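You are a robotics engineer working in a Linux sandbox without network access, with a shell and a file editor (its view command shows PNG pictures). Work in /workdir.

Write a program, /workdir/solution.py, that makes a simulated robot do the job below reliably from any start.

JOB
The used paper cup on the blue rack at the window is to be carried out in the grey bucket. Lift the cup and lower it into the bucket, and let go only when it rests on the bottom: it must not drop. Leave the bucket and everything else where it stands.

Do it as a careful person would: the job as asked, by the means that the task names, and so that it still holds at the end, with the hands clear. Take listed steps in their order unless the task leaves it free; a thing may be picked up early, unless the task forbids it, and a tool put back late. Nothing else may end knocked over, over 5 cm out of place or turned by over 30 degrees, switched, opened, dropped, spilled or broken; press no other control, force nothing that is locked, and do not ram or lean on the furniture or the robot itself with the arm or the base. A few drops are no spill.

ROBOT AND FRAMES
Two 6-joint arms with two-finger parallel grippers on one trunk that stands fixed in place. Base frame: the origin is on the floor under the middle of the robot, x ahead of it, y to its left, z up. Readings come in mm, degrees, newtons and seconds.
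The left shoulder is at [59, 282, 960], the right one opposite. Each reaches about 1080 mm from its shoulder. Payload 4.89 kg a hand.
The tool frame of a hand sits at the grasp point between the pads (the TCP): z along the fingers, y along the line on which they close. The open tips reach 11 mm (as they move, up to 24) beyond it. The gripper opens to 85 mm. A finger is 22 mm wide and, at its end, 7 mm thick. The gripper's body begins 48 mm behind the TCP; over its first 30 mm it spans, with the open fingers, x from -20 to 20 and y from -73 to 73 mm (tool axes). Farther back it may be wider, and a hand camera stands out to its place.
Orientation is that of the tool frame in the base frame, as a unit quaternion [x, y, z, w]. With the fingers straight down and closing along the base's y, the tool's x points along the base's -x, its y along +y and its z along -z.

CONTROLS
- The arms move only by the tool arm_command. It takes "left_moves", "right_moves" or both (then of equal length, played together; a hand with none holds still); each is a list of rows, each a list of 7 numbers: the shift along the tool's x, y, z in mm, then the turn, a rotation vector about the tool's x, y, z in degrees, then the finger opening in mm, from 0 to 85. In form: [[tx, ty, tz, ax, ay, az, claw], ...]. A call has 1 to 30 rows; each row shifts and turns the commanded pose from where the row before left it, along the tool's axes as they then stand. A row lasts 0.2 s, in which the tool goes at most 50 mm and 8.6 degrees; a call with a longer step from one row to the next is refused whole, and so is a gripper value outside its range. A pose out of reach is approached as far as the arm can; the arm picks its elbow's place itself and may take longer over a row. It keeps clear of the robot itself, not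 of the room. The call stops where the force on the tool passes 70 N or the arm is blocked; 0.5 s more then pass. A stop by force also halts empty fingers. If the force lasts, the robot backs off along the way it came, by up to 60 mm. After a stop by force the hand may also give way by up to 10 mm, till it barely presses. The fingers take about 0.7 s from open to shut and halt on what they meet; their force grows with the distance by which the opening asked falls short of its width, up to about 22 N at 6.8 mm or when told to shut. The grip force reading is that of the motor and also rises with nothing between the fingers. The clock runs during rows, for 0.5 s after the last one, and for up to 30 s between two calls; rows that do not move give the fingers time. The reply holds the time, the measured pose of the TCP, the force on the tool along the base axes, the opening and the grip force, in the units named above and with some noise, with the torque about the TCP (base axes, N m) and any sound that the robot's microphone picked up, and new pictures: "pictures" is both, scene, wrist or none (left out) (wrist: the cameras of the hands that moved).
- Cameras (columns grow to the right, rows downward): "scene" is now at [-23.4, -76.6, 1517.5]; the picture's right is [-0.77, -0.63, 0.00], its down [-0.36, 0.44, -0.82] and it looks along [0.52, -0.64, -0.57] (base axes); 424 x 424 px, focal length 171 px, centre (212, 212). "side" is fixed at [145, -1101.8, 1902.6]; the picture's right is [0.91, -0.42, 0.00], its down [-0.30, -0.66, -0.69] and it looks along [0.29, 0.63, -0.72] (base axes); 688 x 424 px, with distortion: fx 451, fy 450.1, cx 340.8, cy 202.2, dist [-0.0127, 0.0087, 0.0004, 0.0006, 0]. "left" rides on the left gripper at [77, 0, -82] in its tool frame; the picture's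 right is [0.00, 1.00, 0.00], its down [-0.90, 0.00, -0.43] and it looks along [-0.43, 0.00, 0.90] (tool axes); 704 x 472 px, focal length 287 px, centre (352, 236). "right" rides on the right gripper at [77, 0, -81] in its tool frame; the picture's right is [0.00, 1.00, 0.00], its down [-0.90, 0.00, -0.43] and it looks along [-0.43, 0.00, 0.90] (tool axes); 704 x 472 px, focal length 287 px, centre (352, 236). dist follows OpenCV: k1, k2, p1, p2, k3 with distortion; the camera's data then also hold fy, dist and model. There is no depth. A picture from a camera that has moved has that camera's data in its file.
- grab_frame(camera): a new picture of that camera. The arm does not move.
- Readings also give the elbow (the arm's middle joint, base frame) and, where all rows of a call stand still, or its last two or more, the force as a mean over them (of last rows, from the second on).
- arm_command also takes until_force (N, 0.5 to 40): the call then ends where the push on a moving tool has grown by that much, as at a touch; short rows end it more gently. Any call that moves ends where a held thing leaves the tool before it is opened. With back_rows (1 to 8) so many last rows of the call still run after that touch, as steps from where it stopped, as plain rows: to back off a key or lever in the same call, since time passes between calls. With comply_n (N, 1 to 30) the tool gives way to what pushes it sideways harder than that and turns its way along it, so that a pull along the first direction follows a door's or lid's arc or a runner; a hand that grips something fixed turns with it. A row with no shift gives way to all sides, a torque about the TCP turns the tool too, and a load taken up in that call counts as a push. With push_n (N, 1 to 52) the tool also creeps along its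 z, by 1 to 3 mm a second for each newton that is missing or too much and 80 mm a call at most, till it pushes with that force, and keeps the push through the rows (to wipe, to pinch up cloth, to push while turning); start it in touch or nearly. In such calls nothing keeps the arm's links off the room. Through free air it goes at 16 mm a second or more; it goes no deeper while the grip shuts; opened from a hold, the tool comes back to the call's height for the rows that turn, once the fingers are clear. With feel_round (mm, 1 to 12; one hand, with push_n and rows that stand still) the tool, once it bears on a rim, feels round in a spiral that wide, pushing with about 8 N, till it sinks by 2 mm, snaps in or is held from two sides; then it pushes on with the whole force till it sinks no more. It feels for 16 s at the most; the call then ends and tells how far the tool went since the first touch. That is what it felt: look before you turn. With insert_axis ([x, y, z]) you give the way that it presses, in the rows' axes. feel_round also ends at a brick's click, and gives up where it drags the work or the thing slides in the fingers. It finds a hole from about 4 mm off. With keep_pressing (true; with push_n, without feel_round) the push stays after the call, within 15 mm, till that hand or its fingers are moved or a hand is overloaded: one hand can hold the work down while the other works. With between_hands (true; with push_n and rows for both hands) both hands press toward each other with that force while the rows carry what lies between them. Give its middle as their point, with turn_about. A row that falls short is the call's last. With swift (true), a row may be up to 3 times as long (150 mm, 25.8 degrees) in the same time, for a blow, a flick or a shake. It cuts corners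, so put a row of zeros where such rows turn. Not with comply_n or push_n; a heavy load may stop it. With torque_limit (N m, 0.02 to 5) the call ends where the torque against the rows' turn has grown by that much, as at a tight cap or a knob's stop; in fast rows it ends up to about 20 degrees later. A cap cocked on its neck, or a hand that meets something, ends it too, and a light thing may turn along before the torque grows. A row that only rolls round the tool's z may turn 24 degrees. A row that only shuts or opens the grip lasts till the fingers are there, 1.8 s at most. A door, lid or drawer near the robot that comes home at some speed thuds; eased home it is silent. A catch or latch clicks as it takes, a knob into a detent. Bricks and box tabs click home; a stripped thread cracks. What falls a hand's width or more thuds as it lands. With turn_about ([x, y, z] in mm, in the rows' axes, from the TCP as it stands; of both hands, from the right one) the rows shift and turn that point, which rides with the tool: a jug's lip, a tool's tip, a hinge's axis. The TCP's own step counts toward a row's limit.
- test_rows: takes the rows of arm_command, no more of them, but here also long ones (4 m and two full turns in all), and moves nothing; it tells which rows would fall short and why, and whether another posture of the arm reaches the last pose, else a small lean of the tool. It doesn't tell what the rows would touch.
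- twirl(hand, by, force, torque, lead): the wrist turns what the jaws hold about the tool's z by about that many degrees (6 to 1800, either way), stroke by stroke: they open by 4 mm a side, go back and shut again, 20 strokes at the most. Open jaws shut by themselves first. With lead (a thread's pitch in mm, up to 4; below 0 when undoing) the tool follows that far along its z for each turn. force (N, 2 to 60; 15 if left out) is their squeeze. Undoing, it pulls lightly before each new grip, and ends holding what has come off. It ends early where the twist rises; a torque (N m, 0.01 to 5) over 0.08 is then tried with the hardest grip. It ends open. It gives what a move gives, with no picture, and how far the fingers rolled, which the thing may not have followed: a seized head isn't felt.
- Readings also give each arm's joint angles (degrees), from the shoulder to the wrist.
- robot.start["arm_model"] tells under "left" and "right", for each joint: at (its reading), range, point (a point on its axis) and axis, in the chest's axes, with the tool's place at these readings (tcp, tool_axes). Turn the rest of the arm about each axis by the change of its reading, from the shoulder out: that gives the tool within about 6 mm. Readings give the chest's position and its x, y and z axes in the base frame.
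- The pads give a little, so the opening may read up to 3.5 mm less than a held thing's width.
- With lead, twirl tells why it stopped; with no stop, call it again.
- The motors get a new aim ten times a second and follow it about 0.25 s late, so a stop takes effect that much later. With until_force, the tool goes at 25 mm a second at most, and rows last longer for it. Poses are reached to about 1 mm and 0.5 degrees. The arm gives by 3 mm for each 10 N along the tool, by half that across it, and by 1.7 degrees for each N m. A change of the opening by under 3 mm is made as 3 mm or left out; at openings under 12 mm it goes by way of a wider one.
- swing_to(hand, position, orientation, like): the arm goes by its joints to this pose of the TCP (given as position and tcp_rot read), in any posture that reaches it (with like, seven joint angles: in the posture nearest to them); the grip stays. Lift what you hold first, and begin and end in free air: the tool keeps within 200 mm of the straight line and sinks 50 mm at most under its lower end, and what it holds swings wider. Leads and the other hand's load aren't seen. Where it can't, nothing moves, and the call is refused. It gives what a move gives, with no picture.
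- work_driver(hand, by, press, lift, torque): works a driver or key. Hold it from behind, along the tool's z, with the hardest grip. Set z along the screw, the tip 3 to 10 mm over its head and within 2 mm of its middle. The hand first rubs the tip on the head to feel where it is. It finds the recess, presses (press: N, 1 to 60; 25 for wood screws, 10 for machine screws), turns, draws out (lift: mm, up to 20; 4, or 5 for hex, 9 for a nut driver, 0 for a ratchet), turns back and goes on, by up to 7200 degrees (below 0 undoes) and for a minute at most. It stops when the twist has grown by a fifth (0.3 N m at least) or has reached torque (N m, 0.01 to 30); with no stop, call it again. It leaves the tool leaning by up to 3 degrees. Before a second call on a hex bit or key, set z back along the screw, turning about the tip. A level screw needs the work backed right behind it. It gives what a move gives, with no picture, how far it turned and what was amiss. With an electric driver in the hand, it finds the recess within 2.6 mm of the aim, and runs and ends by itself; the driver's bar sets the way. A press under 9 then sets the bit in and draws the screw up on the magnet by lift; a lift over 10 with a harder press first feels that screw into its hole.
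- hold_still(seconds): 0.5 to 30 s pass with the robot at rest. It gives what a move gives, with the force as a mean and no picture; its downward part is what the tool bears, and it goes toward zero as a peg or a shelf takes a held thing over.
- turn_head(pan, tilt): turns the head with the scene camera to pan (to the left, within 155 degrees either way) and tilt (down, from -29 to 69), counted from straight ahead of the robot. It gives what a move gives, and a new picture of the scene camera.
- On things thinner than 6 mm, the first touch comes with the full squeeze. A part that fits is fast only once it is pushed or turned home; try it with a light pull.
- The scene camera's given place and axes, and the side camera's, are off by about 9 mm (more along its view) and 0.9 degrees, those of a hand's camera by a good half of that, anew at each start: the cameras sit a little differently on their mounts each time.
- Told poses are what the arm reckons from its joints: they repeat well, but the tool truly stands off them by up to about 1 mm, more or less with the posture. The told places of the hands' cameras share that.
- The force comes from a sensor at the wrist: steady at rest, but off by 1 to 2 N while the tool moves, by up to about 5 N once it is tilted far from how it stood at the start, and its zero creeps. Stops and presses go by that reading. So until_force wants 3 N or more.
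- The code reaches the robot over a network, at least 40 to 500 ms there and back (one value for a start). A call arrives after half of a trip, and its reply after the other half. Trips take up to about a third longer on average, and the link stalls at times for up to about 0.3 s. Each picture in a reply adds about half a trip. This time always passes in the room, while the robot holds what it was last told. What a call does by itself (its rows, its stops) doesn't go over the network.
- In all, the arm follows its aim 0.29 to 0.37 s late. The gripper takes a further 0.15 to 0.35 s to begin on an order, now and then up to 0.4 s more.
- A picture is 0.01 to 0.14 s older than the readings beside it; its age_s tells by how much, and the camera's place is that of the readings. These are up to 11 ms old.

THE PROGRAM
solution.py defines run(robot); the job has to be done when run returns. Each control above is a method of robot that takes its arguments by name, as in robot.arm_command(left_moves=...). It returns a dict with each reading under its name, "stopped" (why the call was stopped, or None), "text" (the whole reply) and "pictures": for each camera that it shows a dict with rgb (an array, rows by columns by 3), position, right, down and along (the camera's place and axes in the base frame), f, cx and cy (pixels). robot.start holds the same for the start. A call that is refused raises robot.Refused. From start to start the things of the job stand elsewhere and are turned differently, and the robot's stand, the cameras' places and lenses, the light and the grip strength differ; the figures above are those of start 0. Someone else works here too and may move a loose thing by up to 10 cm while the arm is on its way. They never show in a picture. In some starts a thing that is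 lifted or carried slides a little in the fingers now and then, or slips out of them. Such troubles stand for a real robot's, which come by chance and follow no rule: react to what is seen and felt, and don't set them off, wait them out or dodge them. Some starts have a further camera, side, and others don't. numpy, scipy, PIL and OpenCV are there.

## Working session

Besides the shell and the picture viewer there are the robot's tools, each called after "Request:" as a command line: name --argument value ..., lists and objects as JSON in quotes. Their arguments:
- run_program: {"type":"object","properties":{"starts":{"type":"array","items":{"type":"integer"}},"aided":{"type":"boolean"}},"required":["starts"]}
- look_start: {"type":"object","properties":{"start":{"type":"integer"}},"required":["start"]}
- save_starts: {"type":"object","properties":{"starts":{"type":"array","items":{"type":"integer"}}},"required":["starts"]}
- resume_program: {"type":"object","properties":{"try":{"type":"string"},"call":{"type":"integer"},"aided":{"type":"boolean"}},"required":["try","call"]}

Start 0 reads:
clock: 0.0
left_position: [513.2, 282.0, 1229.0]
left_tcp_rot: [0.0, 1.0, 0.0, 0.0]
left_ft_force: [0.0, 0.0, 0.0]
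left_ft_torque: [0.0, 0.0, 0.0]
left_gripper_width: 85.3
left_gripper_force: 0.1
left_joint angles: [0.5, -3.7, 0.0, 80.9, 77.2, 90.0, 0.5]
left_elbow: [32.1, 412.9, 1384.0]
right_position: [250.3, -296.7, 1426.0]
right_tcp_rot: [0.0, 1.0, 0.0, 0.0]
right_ft_force: [0.0, 0.0, 0.0]
right_ft_torque: [0.0, 0.0, 0.0]
right_gripper_width: 85.3
right_gripper_force: 0.0
right_joint angles: [-3.3, -21.3, 0.0, 58.6, 37.3, 90.0, -3.3]
right_elbow: [-94.0, -404.1, 1356.1]
chest position: [0.0, -0.0, 960.0]
chest axes: [[1.0, 0.0002, 0.0], [-0.0002, 1.0, 0.0], [0.0, 0.0, 1.0]]
head pan, tilt: [-50.8, 34.4]
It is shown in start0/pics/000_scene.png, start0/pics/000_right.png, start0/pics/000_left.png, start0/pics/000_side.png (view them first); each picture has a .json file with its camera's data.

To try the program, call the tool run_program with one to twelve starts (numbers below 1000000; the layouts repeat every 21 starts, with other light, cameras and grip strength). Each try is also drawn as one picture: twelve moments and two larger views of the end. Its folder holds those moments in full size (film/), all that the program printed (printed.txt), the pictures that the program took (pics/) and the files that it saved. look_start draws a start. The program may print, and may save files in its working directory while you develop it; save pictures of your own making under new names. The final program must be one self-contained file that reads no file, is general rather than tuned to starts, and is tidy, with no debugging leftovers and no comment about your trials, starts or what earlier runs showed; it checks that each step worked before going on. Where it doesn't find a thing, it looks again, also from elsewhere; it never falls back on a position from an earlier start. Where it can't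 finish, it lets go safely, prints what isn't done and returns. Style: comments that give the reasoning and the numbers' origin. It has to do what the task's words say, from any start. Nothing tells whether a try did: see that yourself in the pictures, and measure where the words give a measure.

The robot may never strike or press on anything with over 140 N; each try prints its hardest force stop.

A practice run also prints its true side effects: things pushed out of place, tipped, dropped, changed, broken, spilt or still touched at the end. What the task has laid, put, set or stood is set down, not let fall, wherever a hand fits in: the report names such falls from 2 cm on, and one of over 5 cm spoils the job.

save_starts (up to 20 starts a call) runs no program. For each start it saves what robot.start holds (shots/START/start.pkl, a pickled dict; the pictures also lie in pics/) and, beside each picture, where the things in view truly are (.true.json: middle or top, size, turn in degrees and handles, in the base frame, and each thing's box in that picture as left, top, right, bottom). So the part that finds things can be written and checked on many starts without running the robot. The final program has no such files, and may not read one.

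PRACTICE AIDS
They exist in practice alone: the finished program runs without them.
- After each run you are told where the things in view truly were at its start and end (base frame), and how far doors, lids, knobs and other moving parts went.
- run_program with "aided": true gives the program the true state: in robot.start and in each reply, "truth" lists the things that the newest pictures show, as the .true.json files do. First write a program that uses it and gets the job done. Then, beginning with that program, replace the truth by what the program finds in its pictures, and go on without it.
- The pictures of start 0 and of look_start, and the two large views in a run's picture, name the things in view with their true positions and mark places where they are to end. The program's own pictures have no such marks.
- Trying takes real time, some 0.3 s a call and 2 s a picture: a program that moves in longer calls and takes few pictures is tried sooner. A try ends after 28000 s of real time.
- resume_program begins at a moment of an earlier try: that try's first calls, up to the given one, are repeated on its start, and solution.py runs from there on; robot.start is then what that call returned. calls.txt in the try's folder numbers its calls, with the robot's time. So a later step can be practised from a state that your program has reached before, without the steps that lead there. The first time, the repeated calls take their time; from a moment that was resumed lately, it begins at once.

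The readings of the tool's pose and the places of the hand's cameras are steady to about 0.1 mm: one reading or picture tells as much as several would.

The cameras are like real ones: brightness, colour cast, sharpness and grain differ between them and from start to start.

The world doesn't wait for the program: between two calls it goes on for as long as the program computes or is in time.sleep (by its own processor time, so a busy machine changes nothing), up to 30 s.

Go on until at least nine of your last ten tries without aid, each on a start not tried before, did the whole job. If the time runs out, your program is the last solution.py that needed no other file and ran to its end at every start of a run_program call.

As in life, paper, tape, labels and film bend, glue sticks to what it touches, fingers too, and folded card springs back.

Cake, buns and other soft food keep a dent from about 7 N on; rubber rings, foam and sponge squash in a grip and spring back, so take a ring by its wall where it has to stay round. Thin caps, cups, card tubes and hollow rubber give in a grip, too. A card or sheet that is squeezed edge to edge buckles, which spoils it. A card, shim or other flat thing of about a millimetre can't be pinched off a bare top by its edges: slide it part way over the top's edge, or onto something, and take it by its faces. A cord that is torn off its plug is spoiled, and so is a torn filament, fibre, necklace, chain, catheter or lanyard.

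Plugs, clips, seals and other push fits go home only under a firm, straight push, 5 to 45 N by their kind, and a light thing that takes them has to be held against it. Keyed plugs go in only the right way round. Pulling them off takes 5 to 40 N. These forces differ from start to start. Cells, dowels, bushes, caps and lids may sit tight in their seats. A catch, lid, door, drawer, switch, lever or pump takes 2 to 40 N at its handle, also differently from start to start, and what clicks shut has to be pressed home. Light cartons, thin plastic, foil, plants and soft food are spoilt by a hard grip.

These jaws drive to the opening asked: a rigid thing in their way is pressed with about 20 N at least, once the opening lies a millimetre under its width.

```bash
cd /workdir; ls -laR . | head -60; cat start0/pics/*.json; nproc; free -g; python3 -V; python3 -c "import cv2, numpy, scipy; print(cv2.__version__, numpy.__version__, scipy.__version__)"
```

```text
.:
total 16
drwxr-xr-x  4 agent agent 4096 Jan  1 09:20 .
drwxr-xr-x 22 root  root  4096 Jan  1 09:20 ..
drwxr-xr-x  2 agent agent 4096 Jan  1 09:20 pics
drwxr-xr-x  3 agent agent 4096 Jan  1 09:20 start0

./pics:
total 8
drwxr-xr-x 2 agent agent 4096 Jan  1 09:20 .
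drwxr-xr-x 4 agent agent 4096 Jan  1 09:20 ..

./start0:
total 12
drwxr-xr-x 3 agent agent 4096 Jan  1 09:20 .
drwxr-xr-x 4 agent agent 4096 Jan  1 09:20 ..
drwxr-xr-x 2 agent agent 4096 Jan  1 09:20 pics

./start0/pics:
total 1724
drwxr-xr-x 2 agent agent   4096 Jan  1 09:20 .
drwxr-xr-x 3 agent agent   4096 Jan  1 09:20 ..
-rw-r--r-- 1 agent agent    192 Jan  1  1970 000_left.json
-rw-r--r-- 1 agent agent 503776 Jan  1  1970 000_left.png
-rw-r--r-- 1 agent agent    194 Jan  1  1970 000_right.json
-rw-r--r-- 1 agent agent 501339 Jan  1  1970 000_right.png
-rw-r--r-- 1 agent agent    196 Jan  1  1970 000_scene.json
-rw-r--r-- 1 agent agent 261607 Jan  1  1970 000_scene.png
-rw-r--r-- 1 agent agent    275 Jan  1  1970 000_side.json
-rw-r--r-- 1 agent agent 469523 Jan  1  1970 000_side.png
{"position": [436.7, 282.9, 1310.3], "right": [0.0002, 1.0, 0.001], "down": [0.9029, -0.0006, 0.4298], "along": [0.4298, 0.0008, -0.9029], "f": 287.4, "cx": 352.0, "cy": 236.0, "age_s": 0.065}{"position": [173.0, -296.4, 1506.8], "right": [0.0008, 1.0, 0.0011], "down": [0.9025, -0.0013, 0.4306], "along": [0.4306, 0.0007, -0.9025], "f": 287.4, "cx": 352.0, "cy": 236.0, "age_s": 0.082}{"position": [-23.4, -76.6, 1517.5], "right": [-0.7745, -0.6325, 0.0], "down": [-0.3575, 0.4378, -0.825], "along": [0.5218, -0.6389, -0.5652], "f": 170.7, "cx": 212.0, "cy": 212.0, "age_s": 0.083}{"position": [145.0, -1101.8, 1902.6], "right": [0.909, -0.4167, 0.0], "down": [-0.3016, -0.6578, -0.6902], "along": [0.2876, 0.6274, -0.7237], "f": 451.0, "cx": 340.8, "cy": 202.2, "fy": 450.1, "dist": [-0.0127, 0.0087, 0.0004, 0.0006, 0], "model": "radial", "age_s": 0.074}2
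               total        used        free      shared  buff/cache   available
Mem:               3           0           3           0           0           3
Swap:              0           0           0
Python 3.13.15
4.12.0 2.3.5 1.16.1
```

View /workdir/start0/pics/000_scene.png

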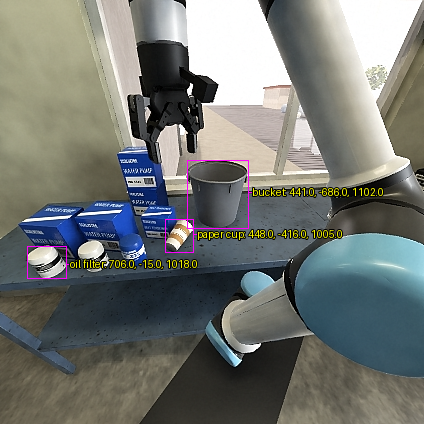

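View /workdir/start0/pics/000_right.png

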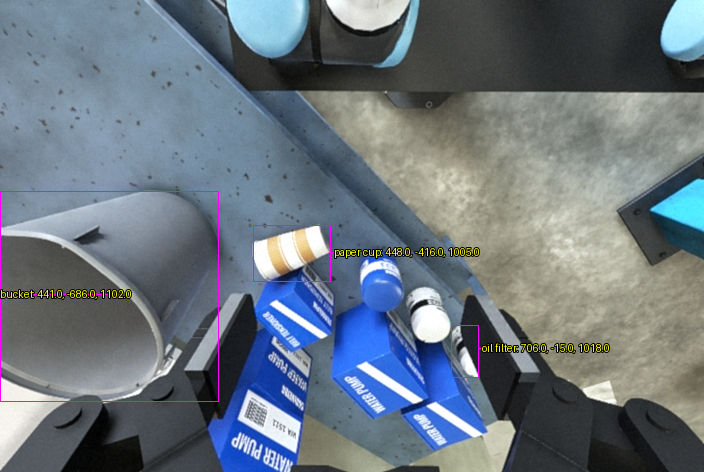

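View /workdir/start0/pics/000_left.png

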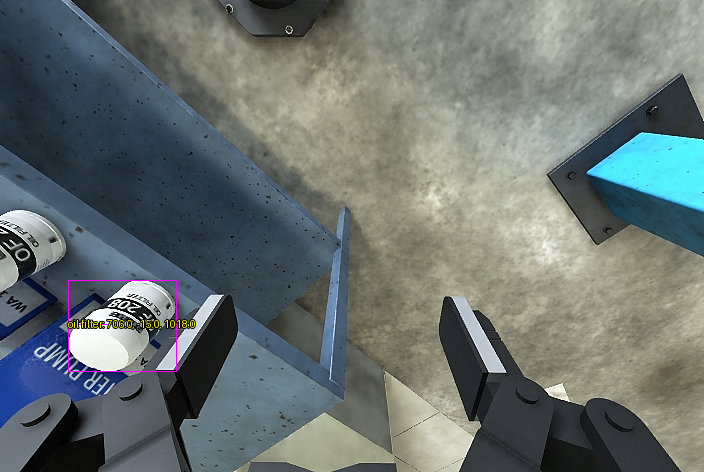

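View /workdir/start0/pics/000_side.png

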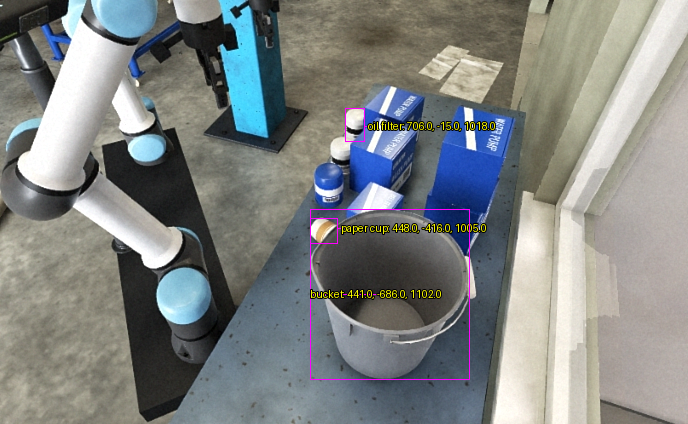

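Request:
save_starts --starts '[0,1,2,3,4,5,6,7,8,9,10,11,12,13,14,15,16,17,18,19]'

```text
shots/0: start.pkl, pics/000_scene.true.json, pics/000_right.true.json, pics/000_left.true.json, pics/000_side.true.json
shots/1: start.pkl, pics/000_scene.true.json, pics/000_right.true.json, pics/000_left.true.json, pics/000_side.true.json
shots/2: start.pkl, pics/000_scene.true.json, pics/000_right.true.json, pics/000_left.true.json, pics/000_side.true.json
shots/3: start.pkl, pics/000_scene.true.json, pics/000_right.true.json, pics/000_left.true.json, pics/000_side.true.json
shots/4: start.pkl, pics/000_scene.true.json, pics/000_right.true.json, pics/000_left.true.json, pics/000_side.true.json
shots/5: start.pkl, pics/000_scene.true.json, pics/000_right.true.json, pics/000_left.true.json, pics/000_side.true.json
shots/6: start.pkl, pics/000_scene.true.json, pics/000_right.true.json, pics/000_left.true.json, pics/000_side.true.json
shots/7: start.pkl, pics/000_scene.true.json, pics/000_right.true.json, pics/000_left.true.json, pics/000_side.true.json
shots/8: start.pkl, pics/000_scene.true.json, pics/000_right.true.json, pics/000_left.true.json, pics/000_side.true.json
shots/9: start.pkl, pics/000_scene.true.json, pics/000_right.true.json, pics/000_left.true.json, pics/000_side.true.json
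shots/10: start.pkl, pics/000_scene.true.json, pics/000_right.true.json, pics/000_left.true.json, pics/000_side.true.json
shots/11: start.pkl, pics/000_scene.true.json, pics/000_right.true.json, pics/000_left.true.json, pics/000_side.true.json
shots/12: start.pkl, pics/000_scene.true.json, pics/000_right.true.json, pics/000_left.true.json, pics/000_side.true.json
shots/13: start.pkl, pics/000_scene.true.json, pics/000_right.true.json, pics/000_left.true.json, pics/000_side.true.json
shots/14: start.pkl, pics/000_scene.true.json, pics/000_right.true.json, pics/000_left.true.json, pics/000_side.true.json
shots/15: start.pkl, pics/000_scene.true.json, pics/000_right.true.json, pics/000_left.true.json, pics/000_side.true.json
shots/16: start.pkl, pics/000_scene.true.json, pics/000_right.true.json, pics/000_left.true.json, pics/000_side.true.json
shots/17: start.pkl, pics/000_scene.true.json, pics/000_right.true.json, pics/000_left.true.json, pics/000_side.true.json
shots/18: start.pkl, pics/000_scene.true.json, pics/000_right.true.json, pics/000_left.true.json, pics/000_side.true.json
shots/19: start.pkl, pics/000_scene.true.json, pics/000_right.true.json, pics/000_left.true.json, pics/000_side.true.json
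```

Request:
save_starts --starts '[20,21,22,23,24,25,26,27,28,29,30,31,32,33,34,35,36,37,38,39]'

```text
shots/20: start.pkl, pics/000_scene.true.json, pics/000_right.true.json, pics/000_left.true.json, pics/000_side.true.json
shots/21: start.pkl, pics/000_scene.true.json, pics/000_right.true.json, pics/000_left.true.json, pics/000_side.true.json
shots/22: start.pkl, pics/000_scene.true.json, pics/000_right.true.json, pics/000_left.true.json, pics/000_side.true.json
shots/23: start.pkl, pics/000_scene.true.json, pics/000_right.true.json, pics/000_left.true.json, pics/000_side.true.json
shots/24: start.pkl, pics/000_scene.true.json, pics/000_right.true.json, pics/000_left.true.json, pics/000_side.true.json
shots/25: start.pkl, pics/000_scene.true.json, pics/000_right.true.json, pics/000_left.true.json, pics/000_side.true.json
shots/26: start.pkl, pics/000_scene.true.json, pics/000_right.true.json, pics/000_left.true.json, pics/000_side.true.json
shots/27: start.pkl, pics/000_scene.true.json, pics/000_right.true.json, pics/000_left.true.json, pics/000_side.true.json
shots/28: start.pkl, pics/000_scene.true.json, pics/000_right.true.json, pics/000_left.true.json, pics/000_side.true.json
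shots/29: start.pkl, pics/000_scene.true.json, pics/000_right.true.json, pics/000_left.true.json, pics/000_side.true.json
shots/30: start.pkl, pics/000_scene.true.json, pics/000_right.true.json, pics/000_left.true.json, pics/000_side.true.json
shots/31: start.pkl, pics/000_scene.true.json, pics/000_right.true.json, pics/000_left.true.json, pics/000_side.true.json
shots/32: start.pkl, pics/000_scene.true.json, pics/000_right.true.json, pics/000_left.true.json, pics/000_side.true.json
shots/33: start.pkl, pics/000_scene.true.json, pics/000_right.true.json, pics/000_left.true.json, pics/000_side.true.json
shots/34: start.pkl, pics/000_scene.true.json, pics/000_right.true.json, pics/000_left.true.json, pics/000_side.true.json
shots/35: start.pkl, pics/000_scene.true.json, pics/000_right.true.json, pics/000_left.true.json, pics/000_side.true.json
shots/36: start.pkl, pics/000_scene.true.json, pics/000_right.true.json, pics/000_left.true.json, pics/000_side.true.json
shots/37: start.pkl, pics/000_scene.true.json, pics/000_right.true.json, pics/000_left.true.json, pics/000_side.true.json
shots/38: start.pkl, pics/000_scene.true.json, pics/000_right.true.json, pics/000_left.true.json, pics/000_side.true.json
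shots/39: start.pkl, pics/000_scene.true.json, pics/000_right.true.json, pics/000_left.true.json, pics/000_side.true.json
```

```bash
cd /workdir; ls shots/0 shots/0/pics; cat shots/0/pics/*.true.json; python3 -c "
import pickle
d=pickle.load(open('shots/0/start.pkl','rb'))
for k,v in d.items():
    if k!='pictures': print(k,':',v)
print({k:{a:(b if a!='rgb' else b.shape) for a,b in v.items()} for k,v in d['pictures'].items()})
"
```

```text
shots/0:
pics
start.pkl

shots/0/pics:
000_left.json
000_left.png
000_left.true.json
000_right.json
000_right.png
000_right.true.json
000_scene.json
000_scene.png
000_scene.true.json
000_side.json
000_side.png
000_side.true.json
{"time_s": 0.0, "things": [{"name": "paper cup", "centre": [448.0, -416.0, 1005.0], "size": [85.0, 83.0, 132.0], "yaw": 21.0, "tilt": 84, "foot_top_z": [953.0, 1058.0]}, {"name": "bucket", "centre": [441.0, -686.0, 1102.0], "size": [280.0, 276.0, 265.0], "yaw": 61.0, "tilt": 0, "foot_top_z": [970.0, 1235.0]}, {"name": "oil filter", "centre": [706.0, -15.0, 1018.0], "size": [78.0, 78.0, 97.0], "yaw": -135.0, "tilt": 0, "foot_top_z": [970.0, 1067.0], "box": [68, 280, 176, 371]}]}{"time_s": 0.0, "things": [{"name": "paper cup", "centre": [448.0, -416.0, 1005.0], "size": [85.0, 83.0, 132.0], "yaw": 21.0, "tilt": 84, "foot_top_z": [953.0, 1058.0], "box": [253, 225, 330, 281]}, {"name": "bucket", "centre": [441.0, -686.0, 1102.0], "size": [280.0, 276.0, 265.0], "yaw": 61.0, "tilt": 0, "foot_top_z": [970.0, 1235.0], "box": [0, 191, 218, 401]}, {"name": "oil filter", "centre": [706.0, -15.0, 1018.0], "size": [78.0, 78.0, 97.0], "yaw": -135.0, "tilt": 0, "foot_top_z": [970.0, 1067.0], "box": [451, 325, 478, 377]}]}{"time_s": 0.0, "things": [{"name": "paper cup", "centre": [448.0, -416.0, 1005.0], "size": [85.0, 83.0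, 132.0], "yaw": 21.0, "tilt": 84, "foot_top_z": [953.0, 1058.0], "box": [165, 219, 193, 252]}, {"name": "bucket", "centre": [441.0, -686.0, 1102.0], "size": [280.0, 276.0, 265.0], "yaw": 61.0, "tilt": 0, "foot_top_z": [970.0, 1235.0], "box": [187, 160, 248, 228]}, {"name": "oil filter", "centre": [706.0, -15.0, 1018.0], "size": [78.0, 78.0, 97.0], "yaw": -135.0, "tilt": 0, "foot_top_z": [970.0, 1067.0], "box": [27, 246, 66, 278]}]}{"time_s": 0.0, "things": [{"name": "paper cup", "centre": [448.0, -416.0, 1005.0], "size": [85.0, 83.0, 132.0], "yaw": 21.0, "tilt": 84, "foot_top_z": [953.0, 1058.0], "box": [310, 218, 337, 243]}, {"name": "bucket", "centre": [441.0, -686.0, 1102.0], "size": [280.0, 276.0, 265.0], "yaw": 61.0, "tilt": 0, "foot_top_z": [970.0, 1235.0], "box": [310, 209, 469, 379]}, {"name": "oil filter", "centre": [706.0, -15.0, 1018.0], "size": [78.0, 78.0, 97.0], "yaw": -135.0, "tilt": 0, "foot_top_z": [970.0, 1067.0], "box": [345, 108, 364, 141]}]}stopped : None
text : clock: 0.0
left_position: [513.2, 282.0, 1229.0]
left_tcp_rot: [0.0, 1.0, 0.0, 0.0]
left_ft_force: [0.0, 0.0, 0.0]
left_ft_torque: [0.0, 0.0, 0.0]
left_gripper_width: 85.3
left_gripper_force: 0.1
left_joint angles: [0.5, -3.7, 0.0, 80.9, 77.2, 90.0, 0.5]
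left_elbow: [32.1, 412.9, 1384.0]
right_position: [250.3, -296.7, 1426.0]
right_tcp_rot: [0.0, 1.0, 0.0, 0.0]
right_ft_force: [0.0, 0.0, 0.0]
right_ft_torque: [0.0, 0.0, 0.0]
right_gripper_width: 85.3
right_gripper_force: 0.0
right_joint angles: [-3.3, -21.3, 0.0, 58.6, 37.3, 90.0, -3.3]
right_elbow: [-94.0, -404.1, 1356.1]
chest position: [0.0, -0.0, 960.0]
chest axes: [[1.0, 0.0002, 0.0], [-0.0002, 1.0, 0.0], [0.0, 0.0, 1.0]]
head pan, tilt: [-50.8, 34.4]
clock : 0.0
left_position : [513.2, 282.0, 1229.0]
left_tcp_rot : [0.0, 1.0, 0.0, 0.0]
left_ft_force : [0.0, 0.0, 0.0]
left_ft_torque : [0.0, 0.0, 0.0]
left_gripper_width : 85.3
left_gripper_force : 0.1
left_joint angles : [0.5, -3.7, 0.0, 80.9, 77.2, 90.0, 0.5]
left_elbow : [32.1, 412.9, 1384.0]
right_position : [250.3, -296.7, 1426.0]
right_tcp_rot : [0.0, 1.0, 0.0, 0.0]
right_ft_force : [0.0, 0.0, 0.0]
right_ft_torque : [0.0, 0.0, 0.0]
right_gripper_width : 85.3
right_gripper_force : 0.0
right_joint angles : [-3.3, -21.3, 0.0, 58.6, 37.3, 90.0, -3.3]
right_elbow : [-94.0, -404.1, 1356.1]
chest position : [0.0, -0.0, 960.0]
chest axes : [[1.0, 0.0002, 0.0], [-0.0002, 1.0, 0.0], [0.0, 0.0, 1.0]]
head pan, tilt : [-50.8, 34.4]
arm_model : {'left': {'at': [0.5, -3.72, 0.0, 80.92, 77.18, 89.99, 0.5], 'range': [[-170.0, 170.0], [-95.0, 112.0], [0.0, 0.0], [2.0, 164.0], [-66.0, 273.0], [-170.0, 170.0], [-175.0, 175.0]], 'point': [[60.0, 420.0, 0.0], [58.8, 282.0, 0.0], [58.8, 282.0, 0.0], [32.4, 413.2, 424.1], [414.6, 409.9, 510.9], [413.5, 282.9, 510.9], [513.5, 282.0, 410.9]], 'axis': [[0.0, 0.0, -1.0], [0.0088, 1.0, 0.0], [0.0, 0.0, 0.0], [0.0088, 1.0, 0.0], [-0.0088, -1.0, 0.0], [1.0, -0.0088, -0.0005], [0.0005, 0.0002, 1.0]], 'slides': [False, False, False, False, False, False, False], 'tcp': [513.4, 281.9, 268.8], 'tool_axes':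 [[-1.0, 0.0001, 0.0005], [0.0001, 1.0, -0.0002], [-0.0005, -0.0002, -1.0]]}, 'right': {'at': [-3.3, -21.32, 0.0, 58.57, 37.26, 90.0, -3.26], 'range': [[-170.0, 170.0], [-95.0, 112.0], [0.0, 0.0], [2.0, 164.0], [-66.0, 273.0], [-170.0, 170.0], [-175.0, 175.0]], 'point': [[60.0, -420.0, 0.0], [67.9, -282.2, 0.0], [67.9, -282.2, 0.0], [-93.9, -404.1, 395.9], [143.0, -417.8, 708.0], [150.3, -291.0, 708.0], [250.1, -296.7, 608.0]], 'axis': [[0.0, 0.0, 1.0], [0.0575, 0.9983, 0.0], [0.0, 0.0, 0.0], [0.0575, 0.9983, 0.0], [-0.0575, -0.9983, 0.0], [-0.9983, 0.0575, -0.0004], [0.0004, -0.0001, -1.0]], 'slides': [False, False, False, False, False, False, False], 'tcp': [250.2, -296.7, 466.0], 'tool_axes': [[-1.0, 0.0007, -0.0004], [0.0007, 1.0, -0.0001], [0.0004, -0.0001, -1.0]]}}
{'scene': {'position': array([ -23.4,  -76.6, 1517.5]), 'right': array([-0.7745, -0.6325,  0.    ]), 'down': array([-0.3575,  0.4378, -0.825 ]), 'along': array([ 0.5218, -0.6389, -0.5652]), 'f': 170.7, 'cx': 212.0, 'cy': 212.0, 'age_s': 0.083, 'rgb': (424, 424, 3)}, 'right': {'position': array([ 173. , -296.4, 1506.8]), 'right': array([8.0e-04, 1.0e+00, 1.1e-03]), 'down': array([ 0.9025, -0.0013,  0.4306]), 'along': array([ 4.306e-01,  7.000e-04, -9.025e-01]), 'f': 287.4, 'cx': 352.0, 'cy': 236.0, 'age_s': 0.082, 'rgb': (472, 704, 3)}, 'left': {'position': array([ 436.7,  282.9, 1310.3]), 'right': array([2.e-04, 1.e+00, 1.e-03]), 'down': array([ 9.029e-01, -6.000e-04,  4.298e-01]), 'along': array([ 4.298e-01,  8.000e-04, -9.029e-01]), 'f': 287.4, 'cx': 352.0, 'cy': 236.0, 'age_s': 0.065, 'rgb': (472, 704, 3)}, 'side': {'position': array([  145. , -1101.8,  1902.6]), 'right': array([ 0.909 , -0.4167,  0.    ]), 'down': array([-0.3016, -0.6578, -0.6902]), 'along': array([ 0.2876,  0.6274, -0.7237]), 'f': 451.0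, 'cx': 340.8, 'cy': 202.2, 'fy': 450.1, 'dist': array([-0.0127,  0.0087,  0.0004,  0.0006,  0.    ]), 'model': 'radial', 'age_s': 0.074, 'rgb': (424, 688, 3)}}
```

```bash
cd /workdir; cat > summ.py <<'E'
import pickle,json,glob,sys
import numpy as np
for s in range(40):
    d=pickle.load(open(f'shots/{s}/start.pkl','rb'))
    th={}
    for f in glob.glob(f'shots/{s}/pics/*.true.json'):
        for t in json.load(open(f))['things']: th[t['name']]=t
    print(s,list(d['pictures']),'L',d['left_position'],'R',d['right_position'],d['head pan, tilt'],d['chest position'])
    for n,t in th.items(): print('     ',n,t['centre'],t['size'],t['yaw'],t['tilt'],t['foot_top_z'])
E
python3 summ.py
```

```text
0 ['scene', 'right', 'left', 'side'] L [513.2, 282.0, 1229.0] R [250.3, -296.7, 1426.0] [-50.8, 34.4] [0.0, -0.0, 960.0]
      paper cup [448.0, -416.0, 1005.0] [85.0, 83.0, 132.0] 21.0 84 [953.0, 1058.0]
      bucket [441.0, -686.0, 1102.0] [280.0, 276.0, 265.0] 61.0 0 [970.0, 1235.0]
      oil filter [706.0, -15.0, 1018.0] [78.0, 78.0, 97.0] -135.0 0 [970.0, 1067.0]
1 ['scene', 'right', 'left', 'side'] L [386.9, 28.7, 1426.5] R [320.5, -217.9, 1425.6] [-16.1, 32.5] [-0.0, 0.1, 960.0]
      paper cup [593.0, -9.0, 1036.0] [85.0, 83.0, 132.0] 176.0 0 [970.0, 1102.0]
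      bucket [691.0, -230.0, 1102.0] [280.0, 276.0, 265.0] -171.0 0 [970.0, 1235.0]Traceback (most recent call last):
  File "/workdir/summ.py", line 9, in <module>
    for n,t in th.items(): print('     ',n,t['centre'],t['size'],t['yaw'],t['tilt'],t['foot_top_z'])
                                                       ~^^^^^^^^
KeyError: 'size'
```

```bash
cd /workdir; sed -i "s/print('     ',n,t\['centre'\].*/print('     ',n,*[v for k,v in t.items() if k not in('name','box')])/" summ.py; python3 summ.py
```

```text
0 ['scene', 'right', 'left', 'side'] L [513.2, 282.0, 1229.0] R [250.3, -296.7, 1426.0] [-50.8, 34.4] [0.0, -0.0, 960.0]
      paper cup [448.0, -416.0, 1005.0] [85.0, 83.0, 132.0] 21.0 84 [953.0, 1058.0]
      bucket [441.0, -686.0, 1102.0] [280.0, 276.0, 265.0] 61.0 0 [970.0, 1235.0]
      oil filter [706.0, -15.0, 1018.0] [78.0, 78.0, 97.0] -135.0 0 [970.0, 1067.0]
1 ['scene', 'right', 'left', 'side'] L [386.9, 28.7, 1426.5] R [320.5, -217.9, 1425.6] [-16.1, 32.5] [-0.0, 0.1, 960.0]
      paper cup [593.0, -9.0, 1036.0] [85.0, 83.0, 132.0] 176.0 0 [970.0, 1102.0]
      bucket [691.0, -230.0, 1102.0] [280.0, 276.0, 265.0] -171.0 0 [970.0, 1235.0]
      bucket handle [670.0, -99.0, 1208.0] [[668.0, -86.0, 1207.0]] turns [-0.99, -0.16, 0.0] [691.0, -230.0, 1215.0] 93.0 [93.0, -93.0]
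2 ['scene', 'right', 'left', 'side'] L [373.1, 109.4, 1425.7] R [359.3, -147.6, 1426.0] [-4.0, 27.9] [-0.0, -0.1, 960.0]
      paper cup [603.0, 201.0, 1036.0] [85.0, 83.0, 132.0] -76.0 0 [970.0, 1102.0]
      bucket [653.0, -120.0, 1102.0] [280.0, 276.0, 265.0] -163.0 0 [970.0, 1235.0]
      bucket handle [615.0, 7.0, 1208.0] [[611.0, 20.0, 1207.0]] turns [-0.96, -0.29, 0.0] [653.0, -120.0, 1215.0] 93.0 [93.0, -93.0]
3 ['scene', 'right', 'left', 'side'] L [369.9, 117.6, 1425.8] R [334.1, -196.6, 1426.1] [-9.9, 35.5] [0.1, 0.0, 960.0]
      paper cup [565.0, 84.0, 1036.0] [85.0, 83.0, 132.0] 85.0 0 [970.0, 1102.0]
      bucket [848.0, -134.0, 1102.0] [280.0, 276.0, 265.0] -81.0 0 [970.0, 1235.0]
      bucket handle [717.0, -155.0, 1208.0] [[704.0, -157.0, 1207.0]] turns [0.16, -0.99, 0.0] [848.0, -134.0, 1215.0] 93.0 [93.0, -93.0]
4 ['scene', 'right', 'left', 'side'] L [380.2, 77.2, 1425.6] R [321.4, -217.6, 1425.5] [-4.7, 29.3] [0.0, -0.0, 960.0]
      paper cup [502.0, 135.0, 1036.0] [85.0, 83.0, 132.0] 165.0 0 [970.0, 1102.0]
      bucket [686.0, -164.0, 1102.0] [280.0, 276.0, 265.0] 142.0 0 [970.0, 1235.0]
5 ['scene', 'right', 'left', 'side'] L [386.7, 28.6, 1425.6] R [321.5, -216.9, 1425.5] [-19.6, 28.8] [-0.0, 0.1, 959.8]
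      paper cup [595.0, -6.0, 1036.0] [85.0, 83.0, 132.0] -16.0 0 [970.0, 1102.0]
      bucket [640.0, -224.0, 1102.0] [280.0, 276.0, 265.0] 2.0 0 [970.0, 1235.0]
      bucket handle [644.0, -357.0, 1208.0] [[645.0, -370.0, 1207.0]] turns [1.0, 0.03, 0.0] [640.0, -224.0, 1215.0] 93.0 [93.0, -93.0]
6 ['scene', 'right', 'left', 'side'] L [347.3, 172.9, 1426.0] R [368.4, -121.3, 1425.7] [5.4, 27.9] [0.1, 0.0, 960.0]
      paper cup [556.0, 116.0, 1036.0] [85.0, 83.0, 132.0] 137.0 0 [970.0, 1102.0]
      bucket [779.0, -59.0, 1102.0] [280.0, 276.0, 265.0] 84.0 0 [970.0, 1235.0]
7 ['scene', 'right', 'left', 'side'] L [383.8, 58.0, 1425.5] R [307.1, -236.3, 1425.8] [-16.0, 30.6] [-0.0, 0.2, 960.1]
      paper cup [576.0, 65.0, 1036.0] [85.0, 83.0, 132.0] 175.0 0 [970.0, 1102.0]
      bucket [720.0, -225.0, 1102.0] [280.0, 276.0, 265.0] -32.0 0 [970.0, 1235.0]
      bucket handle [650.0, -338.0, 1208.0] [[644.0, -349.0, 1207.0]] turns [0.85, -0.52, 0.0] [720.0, -225.0, 1215.0] 93.0 [93.0, -93.0]
8 ['scene', 'right', 'left', 'side'] L [372.2, 108.0, 1425.8] R [353.1, -160.4, 1425.8] [-0.6, 37.1] [-0.0, -0.0, 960.1]
      paper cup [505.0, 222.0, 1036.0] [85.0, 83.0, 132.0] -71.0 0 [970.0, 1102.0]
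      bucket [706.0, -160.0, 1102.0] [280.0, 276.0, 265.0] -9.0 0 [970.0, 1235.0]
      bucket handle [686.0, -291.0, 1208.0] [[684.0, -304.0, 1207.0]] turns [0.99, -0.15, 0.0] [706.0, -160.0, 1215.0] 93.0 [93.0, -93.0]
9 ['scene', 'right', 'left', 'side'] L [349.3, 168.2, 1425.7] R [367.7, -123.5, 1426.3] [-5.6, 35.5] [-0.1, -0.0, 960.0]
      paper cup [641.0, 148.0, 1036.0] [85.0, 83.0, 132.0] 87.0 0 [970.0, 1102.0]
      bucket [708.0, -93.0, 1102.0] [280.0, 276.0, 265.0] -106.0 0 [970.0, 1235.0]
      bucket handle [580.0, -57.0, 1208.0] [[568.0, -53.0, 1207.0]] turns [-0.27, -0.96, 0.0] [708.0, -93.0, 1215.0] 93.0 [93.0, -93.0]
10 ['scene', 'right', 'left', 'side'] L [373.2, 108.6, 1449.9] R [342.6, -181.8, 1425.9] [-4.9, 33.3] [0.1, -0.1, 960.0]
      paper cup [471.0, 146.0, 1036.0] [85.0, 83.0, 132.0] 100.0 0 [970.0, 1102.0]
      bucket [790.0, -192.0, 1102.0] [280.0, 276.0, 265.0] -9.0 0 [970.0, 1235.0]
11 ['scene', 'right', 'left', 'side'] L [381.3, 70.7, 1426.3] R [351.9, -318.2, 1425.7] [-20.9, 26.6] [-0.0, 0.1, 959.9]
      paper cup [620.0, 5.0, 1036.0] [85.0, 83.0, 132.0] -101.0 0 [970.0, 1102.0]
      bucket [855.0, -317.0, 1102.0] [280.0, 276.0, 265.0] 166.0 0 [970.0, 1235.0]
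12 ['scene', 'right', 'left', 'side'] L [344.4, 179.0, 1426.2] R [357.1, -151.5, 1425.6] [1.6, 31.0] [0.0, -0.0, 960.0]
      paper cup [579.0, 238.0, 1036.0] [85.0, 83.0, 132.0] -70.0 0 [970.0, 1102.0]
      bucket [778.0, -107.0, 1102.0] [280.0, 276.0, 265.0] -39.0 0 [970.0, 1235.0]
      bucket handle [695.0, -211.0, 1208.0] [[687.0, -221.0, 1207.0]] turns [0.78, -0.62, 0.0] [778.0, -107.0, 1215.0] 93.0 [93.0, -93.0]
13 ['scene', 'right', 'left', 'side'] L [512.8, 282.1, 1229.8] R [324.9, -345.1, 1426.3] [-36.2, 33.2] [-0.1, -0.0, 960.0]
      paper cup [624.0, -187.0, 1036.0] [85.0, 83.0, 132.0] 39.0 0 [970.0, 1102.0]
      bucket [726.0, -506.0, 1102.0] [280.0, 276.0, 265.0] -67.0 0 [970.0, 1235.0]
      oil filter [580.0, 63.0, 1024.0] [82.0, 82.0, 109.0] -90.0 0 [970.0, 1079.0]
      water pump box [700.0, 182.0, 1055.0] [150.0, 130.0, 170.0] -102.0 0 [970.0, 1140.0]
      bucket handle [604.0, -559.0, 1208.0] [[592.0, -564.0, 1207.0]] turns [0.4, -0.92, 0.0] [726.0, -506.0, 1215.0] 93.0 [93.0, -93.0]
      belt tensioner box [740.0, -18.0, 1030.0] [120.0, 100.0, 120.0] -102.0 0 [970.0, 1090.0]
14 ['scene', 'right', 'left', 'side'] L [376.1, 98.5, 1425.7] R [324.7, -212.5, 1450.1] [-17.5, 34.4] [-0.1, 0.0, 960.1]
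      paper cup [564.0, 47.0, 1036.0] [85.0, 83.0, 132.0] 71.0 0 [970.0, 1102.0]
      bucket [693.0, -216.0, 1102.0] [280.0, 276.0, 265.0] 128.0 0 [970.0, 1235.0]
15 ['scene', 'right', 'left', 'side'] L [386.8, 31.1, 1425.9] R [341.1, -329.1, 1426.1] [-19.4, 33.4] [-0.2, 0.1, 960.1]
      paper cup [567.0, -45.0, 1036.0] [85.0, 83.0, 132.0] -55.0 0 [970.0, 1102.0]
      bucket [667.0, -345.0, 1102.0] [280.0, 276.0, 265.0] 174.0 0 [970.0, 1235.0]
      bucket handle [680.0, -213.0, 1208.0] [[681.0, -200.0, 1207.0]] turns [-1.0, 0.1, 0.0] [667.0, -345.0, 1215.0] 93.0 [93.0, -93.0]
16 ['scene', 'right', 'left', 'side'] L [387.8, 10.9, 1425.5] R [340.6, -330.1, 1425.6] [-11.9, 35.5] [-0.1, 0.0, 960.0]
      paper cup [556.0, 1.0, 1036.0] [85.0, 83.0, 132.0] -53.0 0 [970.0, 1102.0]
      bucket [785.0, -306.0, 1102.0] [280.0, 276.0, 265.0] -116.0 0 [970.0, 1235.0]
      bucket handle [666.0, -248.0, 1208.0] [[654.0, -242.0, 1207.0]] turns [-0.44, -0.9, 0.0] [785.0, -306.0, 1215.0] 93.0 [93.0, -93.0]
17 ['scene', 'right', 'left', 'side'] L [361.0, 142.7, 1426.0] R [335.9, -194.7, 1425.1] [-9.2, 30.0] [0.1, 0.1, 960.1]
      paper cup [665.0, 164.0, 1036.0] [85.0, 83.0, 132.0] -171.0 0 [970.0, 1102.0]
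      bucket [718.0, -146.0, 1102.0] [280.0, 276.0, 265.0] -145.0 0 [970.0, 1235.0]
      bucket handle [642.0, -37.0, 1208.0] [[634.0, -27.0, 1207.0]] turns [-0.82, -0.57, 0.0] [718.0, -146.0, 1215.0] 93.0 [93.0, -93.0]
18 ['scene', 'right', 'left', 'side'] L [366.1, 128.4, 1425.6] R [362.2, -138.9, 1426.0] [-1.6, 26.3] [-0.1, 0.0, 960.2]
      paper cup [596.0, 204.0, 1036.0] [85.0, 83.0, 132.0] -78.0 0 [970.0, 1102.0]
      bucket [730.0, -78.0, 1102.0] [280.0, 276.0, 265.0] -39.0 0 [970.0, 1235.0]
      bucket handle [647.0, -182.0, 1208.0] [[639.0, -192.0, 1207.0]] turns [0.78, -0.62, 0.0] [730.0, -78.0, 1215.0] 93.0 [93.0, -93.0]
19 ['scene', 'right', 'left', 'side'] L [344.9, 178.3, 1426.0] R [370.9, -113.8, 1425.8] [1.0, 38.7] [0.1, -0.1, 959.9]
      paper cup [508.0, 280.0, 1036.0] [85.0, 83.0, 132.0] 31.0 0 [970.0, 1102.0]
      bucket [695.0, -129.0, 1102.0] [280.0, 276.0, 265.0] 26.0 0 [970.0, 1235.0]
20 ['scene', 'right', 'left', 'side'] L [380.0, 80.0, 1425.9] R [310.9, -232.3, 1425.4] [-25.6, 31.7] [0.1, 0.0, 960.0]
      paper cup [556.0, -121.0, 1036.0] [85.0, 83.0, 132.0] -95.0 0 [970.0, 1102.0]
      bucket [827.0, -250.0, 1102.0] [280.0, 276.0, 265.0] -4.0 0 [970.0, 1235.0]
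21 ['scene', 'right', 'left', 'side'] L [512.7, 281.9, 1229.9] R [228.6, -313.1, 1425.8] [-49.5, 32.5] [-0.0, -0.0, 960.1]
      paper cup [448.0, -416.0, 1005.0] [85.0, 83.0, 132.0] 21.0 84 [953.0, 1058.0]
      bucket [441.0, -686.0, 1102.0] [280.0, 276.0, 265.0] 61.0 0 [970.0, 1235.0]
      oil filter [706.0, -15.0, 1018.0] [78.0, 78.0, 97.0] -135.0 0 [970.0, 1067.0]
22 ['scene', 'right', 'left', 'side'] L [383.2, 62.1, 1425.4] R [328.5, -205.8, 1460.5] [-21.2, 28.6] [0.0, -0.2, 959.9]
      paper cup [593.0, -9.0, 1036.0] [85.0, 83.0, 132.0] 176.0 0 [970.0, 1102.0]
      bucket [691.0, -230.0, 1102.0] [280.0, 276.0, 265.0] -171.0 0 [970.0, 1235.0]
      bucket handle [670.0, -99.0, 1208.0] [[668.0, -86.0, 1207.0]] turns [-0.99, -0.16, 0.0] [691.0, -230.0, 1215.0] 93.0 [93.0, -93.0]
23 ['scene', 'right', 'left', 'side'] L [344.4, 178.2, 1425.8] R [342.5, -182.6, 1425.9] [-0.9, 40.9] [-0.0, -0.3, 960.0]
      paper cup [603.0, 201.0, 1036.0] [85.0, 83.0, 132.0] -76.0 0 [970.0, 1102.0]
      bucket [653.0, -120.0, 1102.0] [280.0, 276.0, 265.0] -163.0 0 [970.0, 1235.0]
      bucket handle [615.0, 7.0, 1208.0] [[611.0, 20.0, 1207.0]] turns [-0.96, -0.29, 0.0] [653.0, -120.0, 1215.0] 93.0 [93.0, -93.0]
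24 ['scene', 'right', 'left', 'side'] L [360.0, 145.9, 1425.0] R [359.3, -146.8, 1426.2] [-6.0, 38.2] [0.1, -0.0, 960.1]
      paper cup [565.0, 84.0, 1036.0] [85.0, 83.0, 132.0] 85.0 0 [970.0, 1102.0]
      bucket [848.0, -134.0, 1102.0] [280.0, 276.0, 265.0] -81.0 0 [970.0, 1235.0]
      bucket handle [717.0, -155.0, 1208.0] [[704.0, -157.0, 1207.0]] turns [0.16, -0.99, 0.0] [848.0, -134.0, 1215.0] 93.0 [93.0, -93.0]
25 ['scene', 'right', 'left', 'side'] L [362.1, 138.8, 1426.0] R [342.2, -182.7, 1426.0] [-7.6, 37.2] [-0.1, 0.1, 960.1]
      paper cup [502.0, 135.0, 1036.0] [85.0, 83.0, 132.0] 165.0 0 [970.0, 1102.0]
      bucket [686.0, -164.0, 1102.0] [280.0, 276.0, 265.0] 142.0 0 [970.0, 1235.0]
26 ['scene', 'right', 'left', 'side'] L [378.4, 85.1, 1425.7] R [330.1, -203.7, 1426.0] [-15.8, 39.3] [0.1, -0.0, 960.1]
      paper cup [595.0, -6.0, 1036.0] [85.0, 83.0, 132.0] -16.0 0 [970.0, 1102.0]
      bucket [640.0, -224.0, 1102.0] [280.0, 276.0, 265.0] 2.0 0 [970.0, 1235.0]
      bucket handle [644.0, -357.0, 1208.0] [[645.0, -370.0, 1207.0]] turns [1.0, 0.03, 0.0] [640.0, -224.0, 1215.0] 93.0 [93.0, -93.0]
27 ['scene', 'right', 'left', 'side'] L [356.9, 151.7, 1426.1] R [344.2, -179.3, 1425.8] [-4.0, 33.5] [0.1, 0.0, 959.9]
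      paper cup [556.0, 116.0, 1036.0] [85.0, 83.0, 132.0] 137.0 0 [970.0, 1102.0]
      bucket [779.0, -59.0, 1102.0] [280.0, 276.0, 265.0] 84.0 0 [970.0, 1235.0]
28 ['scene', 'right', 'left', 'side'] L [383.3, 59.9, 1425.7] R [304.6, -240.5, 1425.9] [-10.3, 38.6] [-0.1, -0.0, 960.0]
      paper cup [576.0, 65.0, 1036.0] [85.0, 83.0, 132.0] 175.0 0 [970.0, 1102.0]
      bucket [720.0, -225.0, 1102.0] [280.0, 276.0, 265.0] -32.0 0 [970.0, 1235.0]
      bucket handle [650.0, -338.0, 1208.0] [[644.0, -349.0, 1207.0]] turns [0.85, -0.52, 0.0] [720.0, -225.0, 1215.0] 93.0 [93.0, -93.0]
29 ['scene', 'right', 'left', 'side'] L [371.1, 113.6, 1449.3] R [364.8, -133.6, 1425.1] [-2.0, 33.3] [-0.1, -0.0, 960.1]
      paper cup [505.0, 222.0, 1036.0] [85.0, 83.0, 132.0] -71.0 0 [970.0, 1102.0]
      bucket [706.0, -160.0, 1102.0] [280.0, 276.0, 265.0] -9.0 0 [970.0, 1235.0]
      bucket handle [686.0, -291.0, 1208.0] [[684.0, -304.0, 1207.0]] turns [0.99, -0.15, 0.0] [706.0, -160.0, 1215.0] 93.0 [93.0, -93.0]
30 ['scene', 'right', 'left', 'side'] L [372.7, 108.1, 1426.1] R [357.3, -150.4, 1425.4] [-2.2, 31.6] [-0.1, 0.1, 959.8]
      paper cup [641.0, 148.0, 1036.0] [85.0, 83.0, 132.0] 87.0 0 [970.0, 1102.0]
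      bucket [708.0, -93.0, 1102.0] [280.0, 276.0, 265.0] -106.0 0 [970.0, 1235.0]
      bucket handle [580.0, -57.0, 1208.0] [[568.0, -53.0, 1207.0]] turns [-0.27, -0.96, 0.0] [708.0, -93.0, 1215.0] 93.0 [93.0, -93.0]
31 ['scene', 'right', 'left', 'side'] L [359.8, 145.3, 1426.2] R [326.5, -210.1, 1446.5] [-7.2, 30.8] [0.2, -0.0, 960.1]
      paper cup [471.0, 146.0, 1036.0] [85.0, 83.0, 132.0] 100.0 0 [970.0, 1102.0]
      bucket [790.0, -192.0, 1102.0] [280.0, 276.0, 265.0] -9.0 0 [970.0, 1235.0]
32 ['scene', 'right', 'left', 'side'] L [387.6, 28.7, 1425.1] R [326.0, -209.4, 1425.7] [-11.3, 36.8] [-0.0, -0.1, 960.0]
      paper cup [620.0, 5.0, 1036.0] [85.0, 83.0, 132.0] -101.0 0 [970.0, 1102.0]
      bucket [855.0, -317.0, 1102.0] [280.0, 276.0, 265.0] 166.0 0 [970.0, 1235.0]
33 ['scene', 'right', 'left', 'side'] L [345.6, 175.5, 1425.9] R [367.9, -122.7, 1425.8] [3.3, 34.6] [0.1, -0.1, 960.0]
      paper cup [579.0, 238.0, 1036.0] [85.0, 83.0, 132.0] -70.0 0 [970.0, 1102.0]
      bucket [778.0, -107.0, 1102.0] [280.0, 276.0, 265.0] -39.0 0 [970.0, 1235.0]
      bucket handle [695.0, -211.0, 1208.0] [[687.0, -221.0, 1207.0]] turns [0.78, -0.62, 0.0] [778.0, -107.0, 1215.0] 93.0 [93.0, -93.0]
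34 ['scene', 'right', 'left', 'side'] L [512.8, 282.1, 1229.7] R [322.7, -346.7, 1425.8] [-25.3, 33.5] [0.0, -0.1, 960.0]
      paper cup [624.0, -187.0, 1036.0] [85.0, 83.0, 132.0] 39.0 0 [970.0, 1102.0]
      bucket [726.0, -506.0, 1102.0] [280.0, 276.0, 265.0] -67.0 0 [970.0, 1235.0]
      oil filter [580.0, 63.0, 1024.0] [82.0, 82.0, 109.0] -90.0 0 [970.0, 1079.0]
      water pump box [700.0, 182.0, 1055.0] [150.0, 130.0, 170.0] -102.0 0 [970.0, 1140.0]
      bucket handle [604.0, -559.0, 1208.0] [[592.0, -564.0, 1207.0]] turns [0.4, -0.92, 0.0] [726.0, -506.0, 1215.0] 93.0 [93.0, -93.0]
      belt tensioner box [740.0, -18.0, 1030.0] [120.0, 100.0, 120.0] -102.0 0 [970.0, 1090.0]
35 ['scene', 'right', 'left', 'side'] L [370.6, 114.8, 1425.7] R [316.8, -223.3, 1464.3] [-14.0, 32.6] [0.1, 0.2, 959.9]
      paper cup [564.0, 47.0, 1036.0] [85.0, 83.0, 132.0] 71.0 0 [970.0, 1102.0]
      bucket [693.0, -216.0, 1102.0] [280.0, 276.0, 265.0] 128.0 0 [970.0, 1235.0]
36 ['scene', 'right', 'left', 'side'] L [387.3, 22.4, 1425.5] R [350.8, -319.0, 1425.9] [-20.3, 27.9] [-0.2, -0.1, 959.9]
      paper cup [567.0, -45.0, 1036.0] [85.0, 83.0, 132.0] -55.0 0 [970.0, 1102.0]
      bucket [667.0, -345.0, 1102.0] [280.0, 276.0, 265.0] 174.0 0 [970.0, 1235.0]
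      bucket handle [680.0, -213.0, 1208.0] [[681.0, -200.0, 1207.0]] turns [-1.0, 0.1, 0.0] [667.0, -345.0, 1215.0] 93.0 [93.0, -93.0]
37 ['scene', 'right', 'left', 'side'] L [387.4, 20.8, 1425.6] R [303.2, -242.0, 1425.7] [-11.8, 37.4] [0.0, -0.1, 960.1]
      paper cup [556.0, 1.0, 1036.0] [85.0, 83.0, 132.0] -53.0 0 [970.0, 1102.0]
      bucket [785.0, -306.0, 1102.0] [280.0, 276.0, 265.0] -116.0 0 [970.0, 1235.0]
      bucket handle [666.0, -248.0, 1208.0] [[654.0, -242.0, 1207.0]] turns [-0.44, -0.9, 0.0] [785.0, -306.0, 1215.0] 93.0 [93.0, -93.0]
38 ['scene', 'right', 'left', 'side'] L [357.4, 151.2, 1426.0] R [335.0, -196.6, 1426.2] [-10.2, 38.3] [-0.0, 0.2, 960.2]
      paper cup [665.0, 164.0, 1036.0] [85.0, 83.0, 132.0] -171.0 0 [970.0, 1102.0]
      bucket [718.0, -146.0, 1102.0] [280.0, 276.0, 265.0] -145.0 0 [970.0, 1235.0]
      bucket handle [642.0, -37.0, 1208.0] [[634.0, -27.0, 1207.0]] turns [-0.82, -0.57, 0.0] [718.0, -146.0, 1215.0] 93.0 [93.0, -93.0]
39 ['scene', 'right', 'left', 'side'] L [363.2, 135.8, 1425.6] R [352.4, -162.3, 1425.7] [0.1, 28.7] [0.0, -0.1, 960.1]
      paper cup [596.0, 204.0, 1036.0] [85.0, 83.0, 132.0] -78.0 0 [970.0, 1102.0]
      bucket [730.0, -78.0, 1102.0] [280.0, 276.0, 265.0] -39.0 0 [970.0, 1235.0]
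      bucket handle [647.0, -182.0, 1208.0] [[639.0, -192.0, 1207.0]] turns [0.78, -0.62, 0.0] [730.0, -78.0, 1215.0] 93.0 [93.0, -93.0]
```

```bash
cd /workdir; cat > mont.py <<'E'
import cv2,numpy as np,sys
def mont(files,out,cols,w=None):
    ims=[]
    for f in files:
        im=cv2.imread(f)
        if im is None: continue
        if w: im=cv2.resize(im,(w,int(im.shape[0]*w/im.shape[1])),interpolation=cv2.INTER_AREA)
        cv2.putText(im,f[-34:],(3,14),0,0.45,(0,0,255),1)
        ims.append(im)
    H=max(i.shape[0] for i in ims);W=max(i.shape[1] for i in ims)
    rows=(len(ims)+cols-1)//cols
    M=np.zeros((rows*H,cols*W,3),np.uint8)
    for k,i in enumerate(ims):
        M[k//cols*H:k//cols*H+i.shape[0],k%cols*W:k%cols*W+i.shape[1]]=i
    cv2.imwrite(out,M)
if __name__=='__main__':
    mont(sys.argv[4:],sys.argv[1],int(sys.argv[2]),int(sys.argv[3]))
E
python3 mont.py /tmp/a.jpg 4 424 shots/{1,2,3,4,5,6,7,8,9,10,11,12}/pics/000_scene.png
python3 mont.py /tmp/b.jpg 4 460 shots/{1,2,3,4,5,6,7,8,9,10,11,12,13,14,15,16,17,18,19,20}/pics/000_side.png
python3 mont.py /tmp/c.jpg 3 600 shots/{1,2,3,4,5,6,7,8,9,10,11,13}/pics/000_left.png
```

```text
(no output)
```

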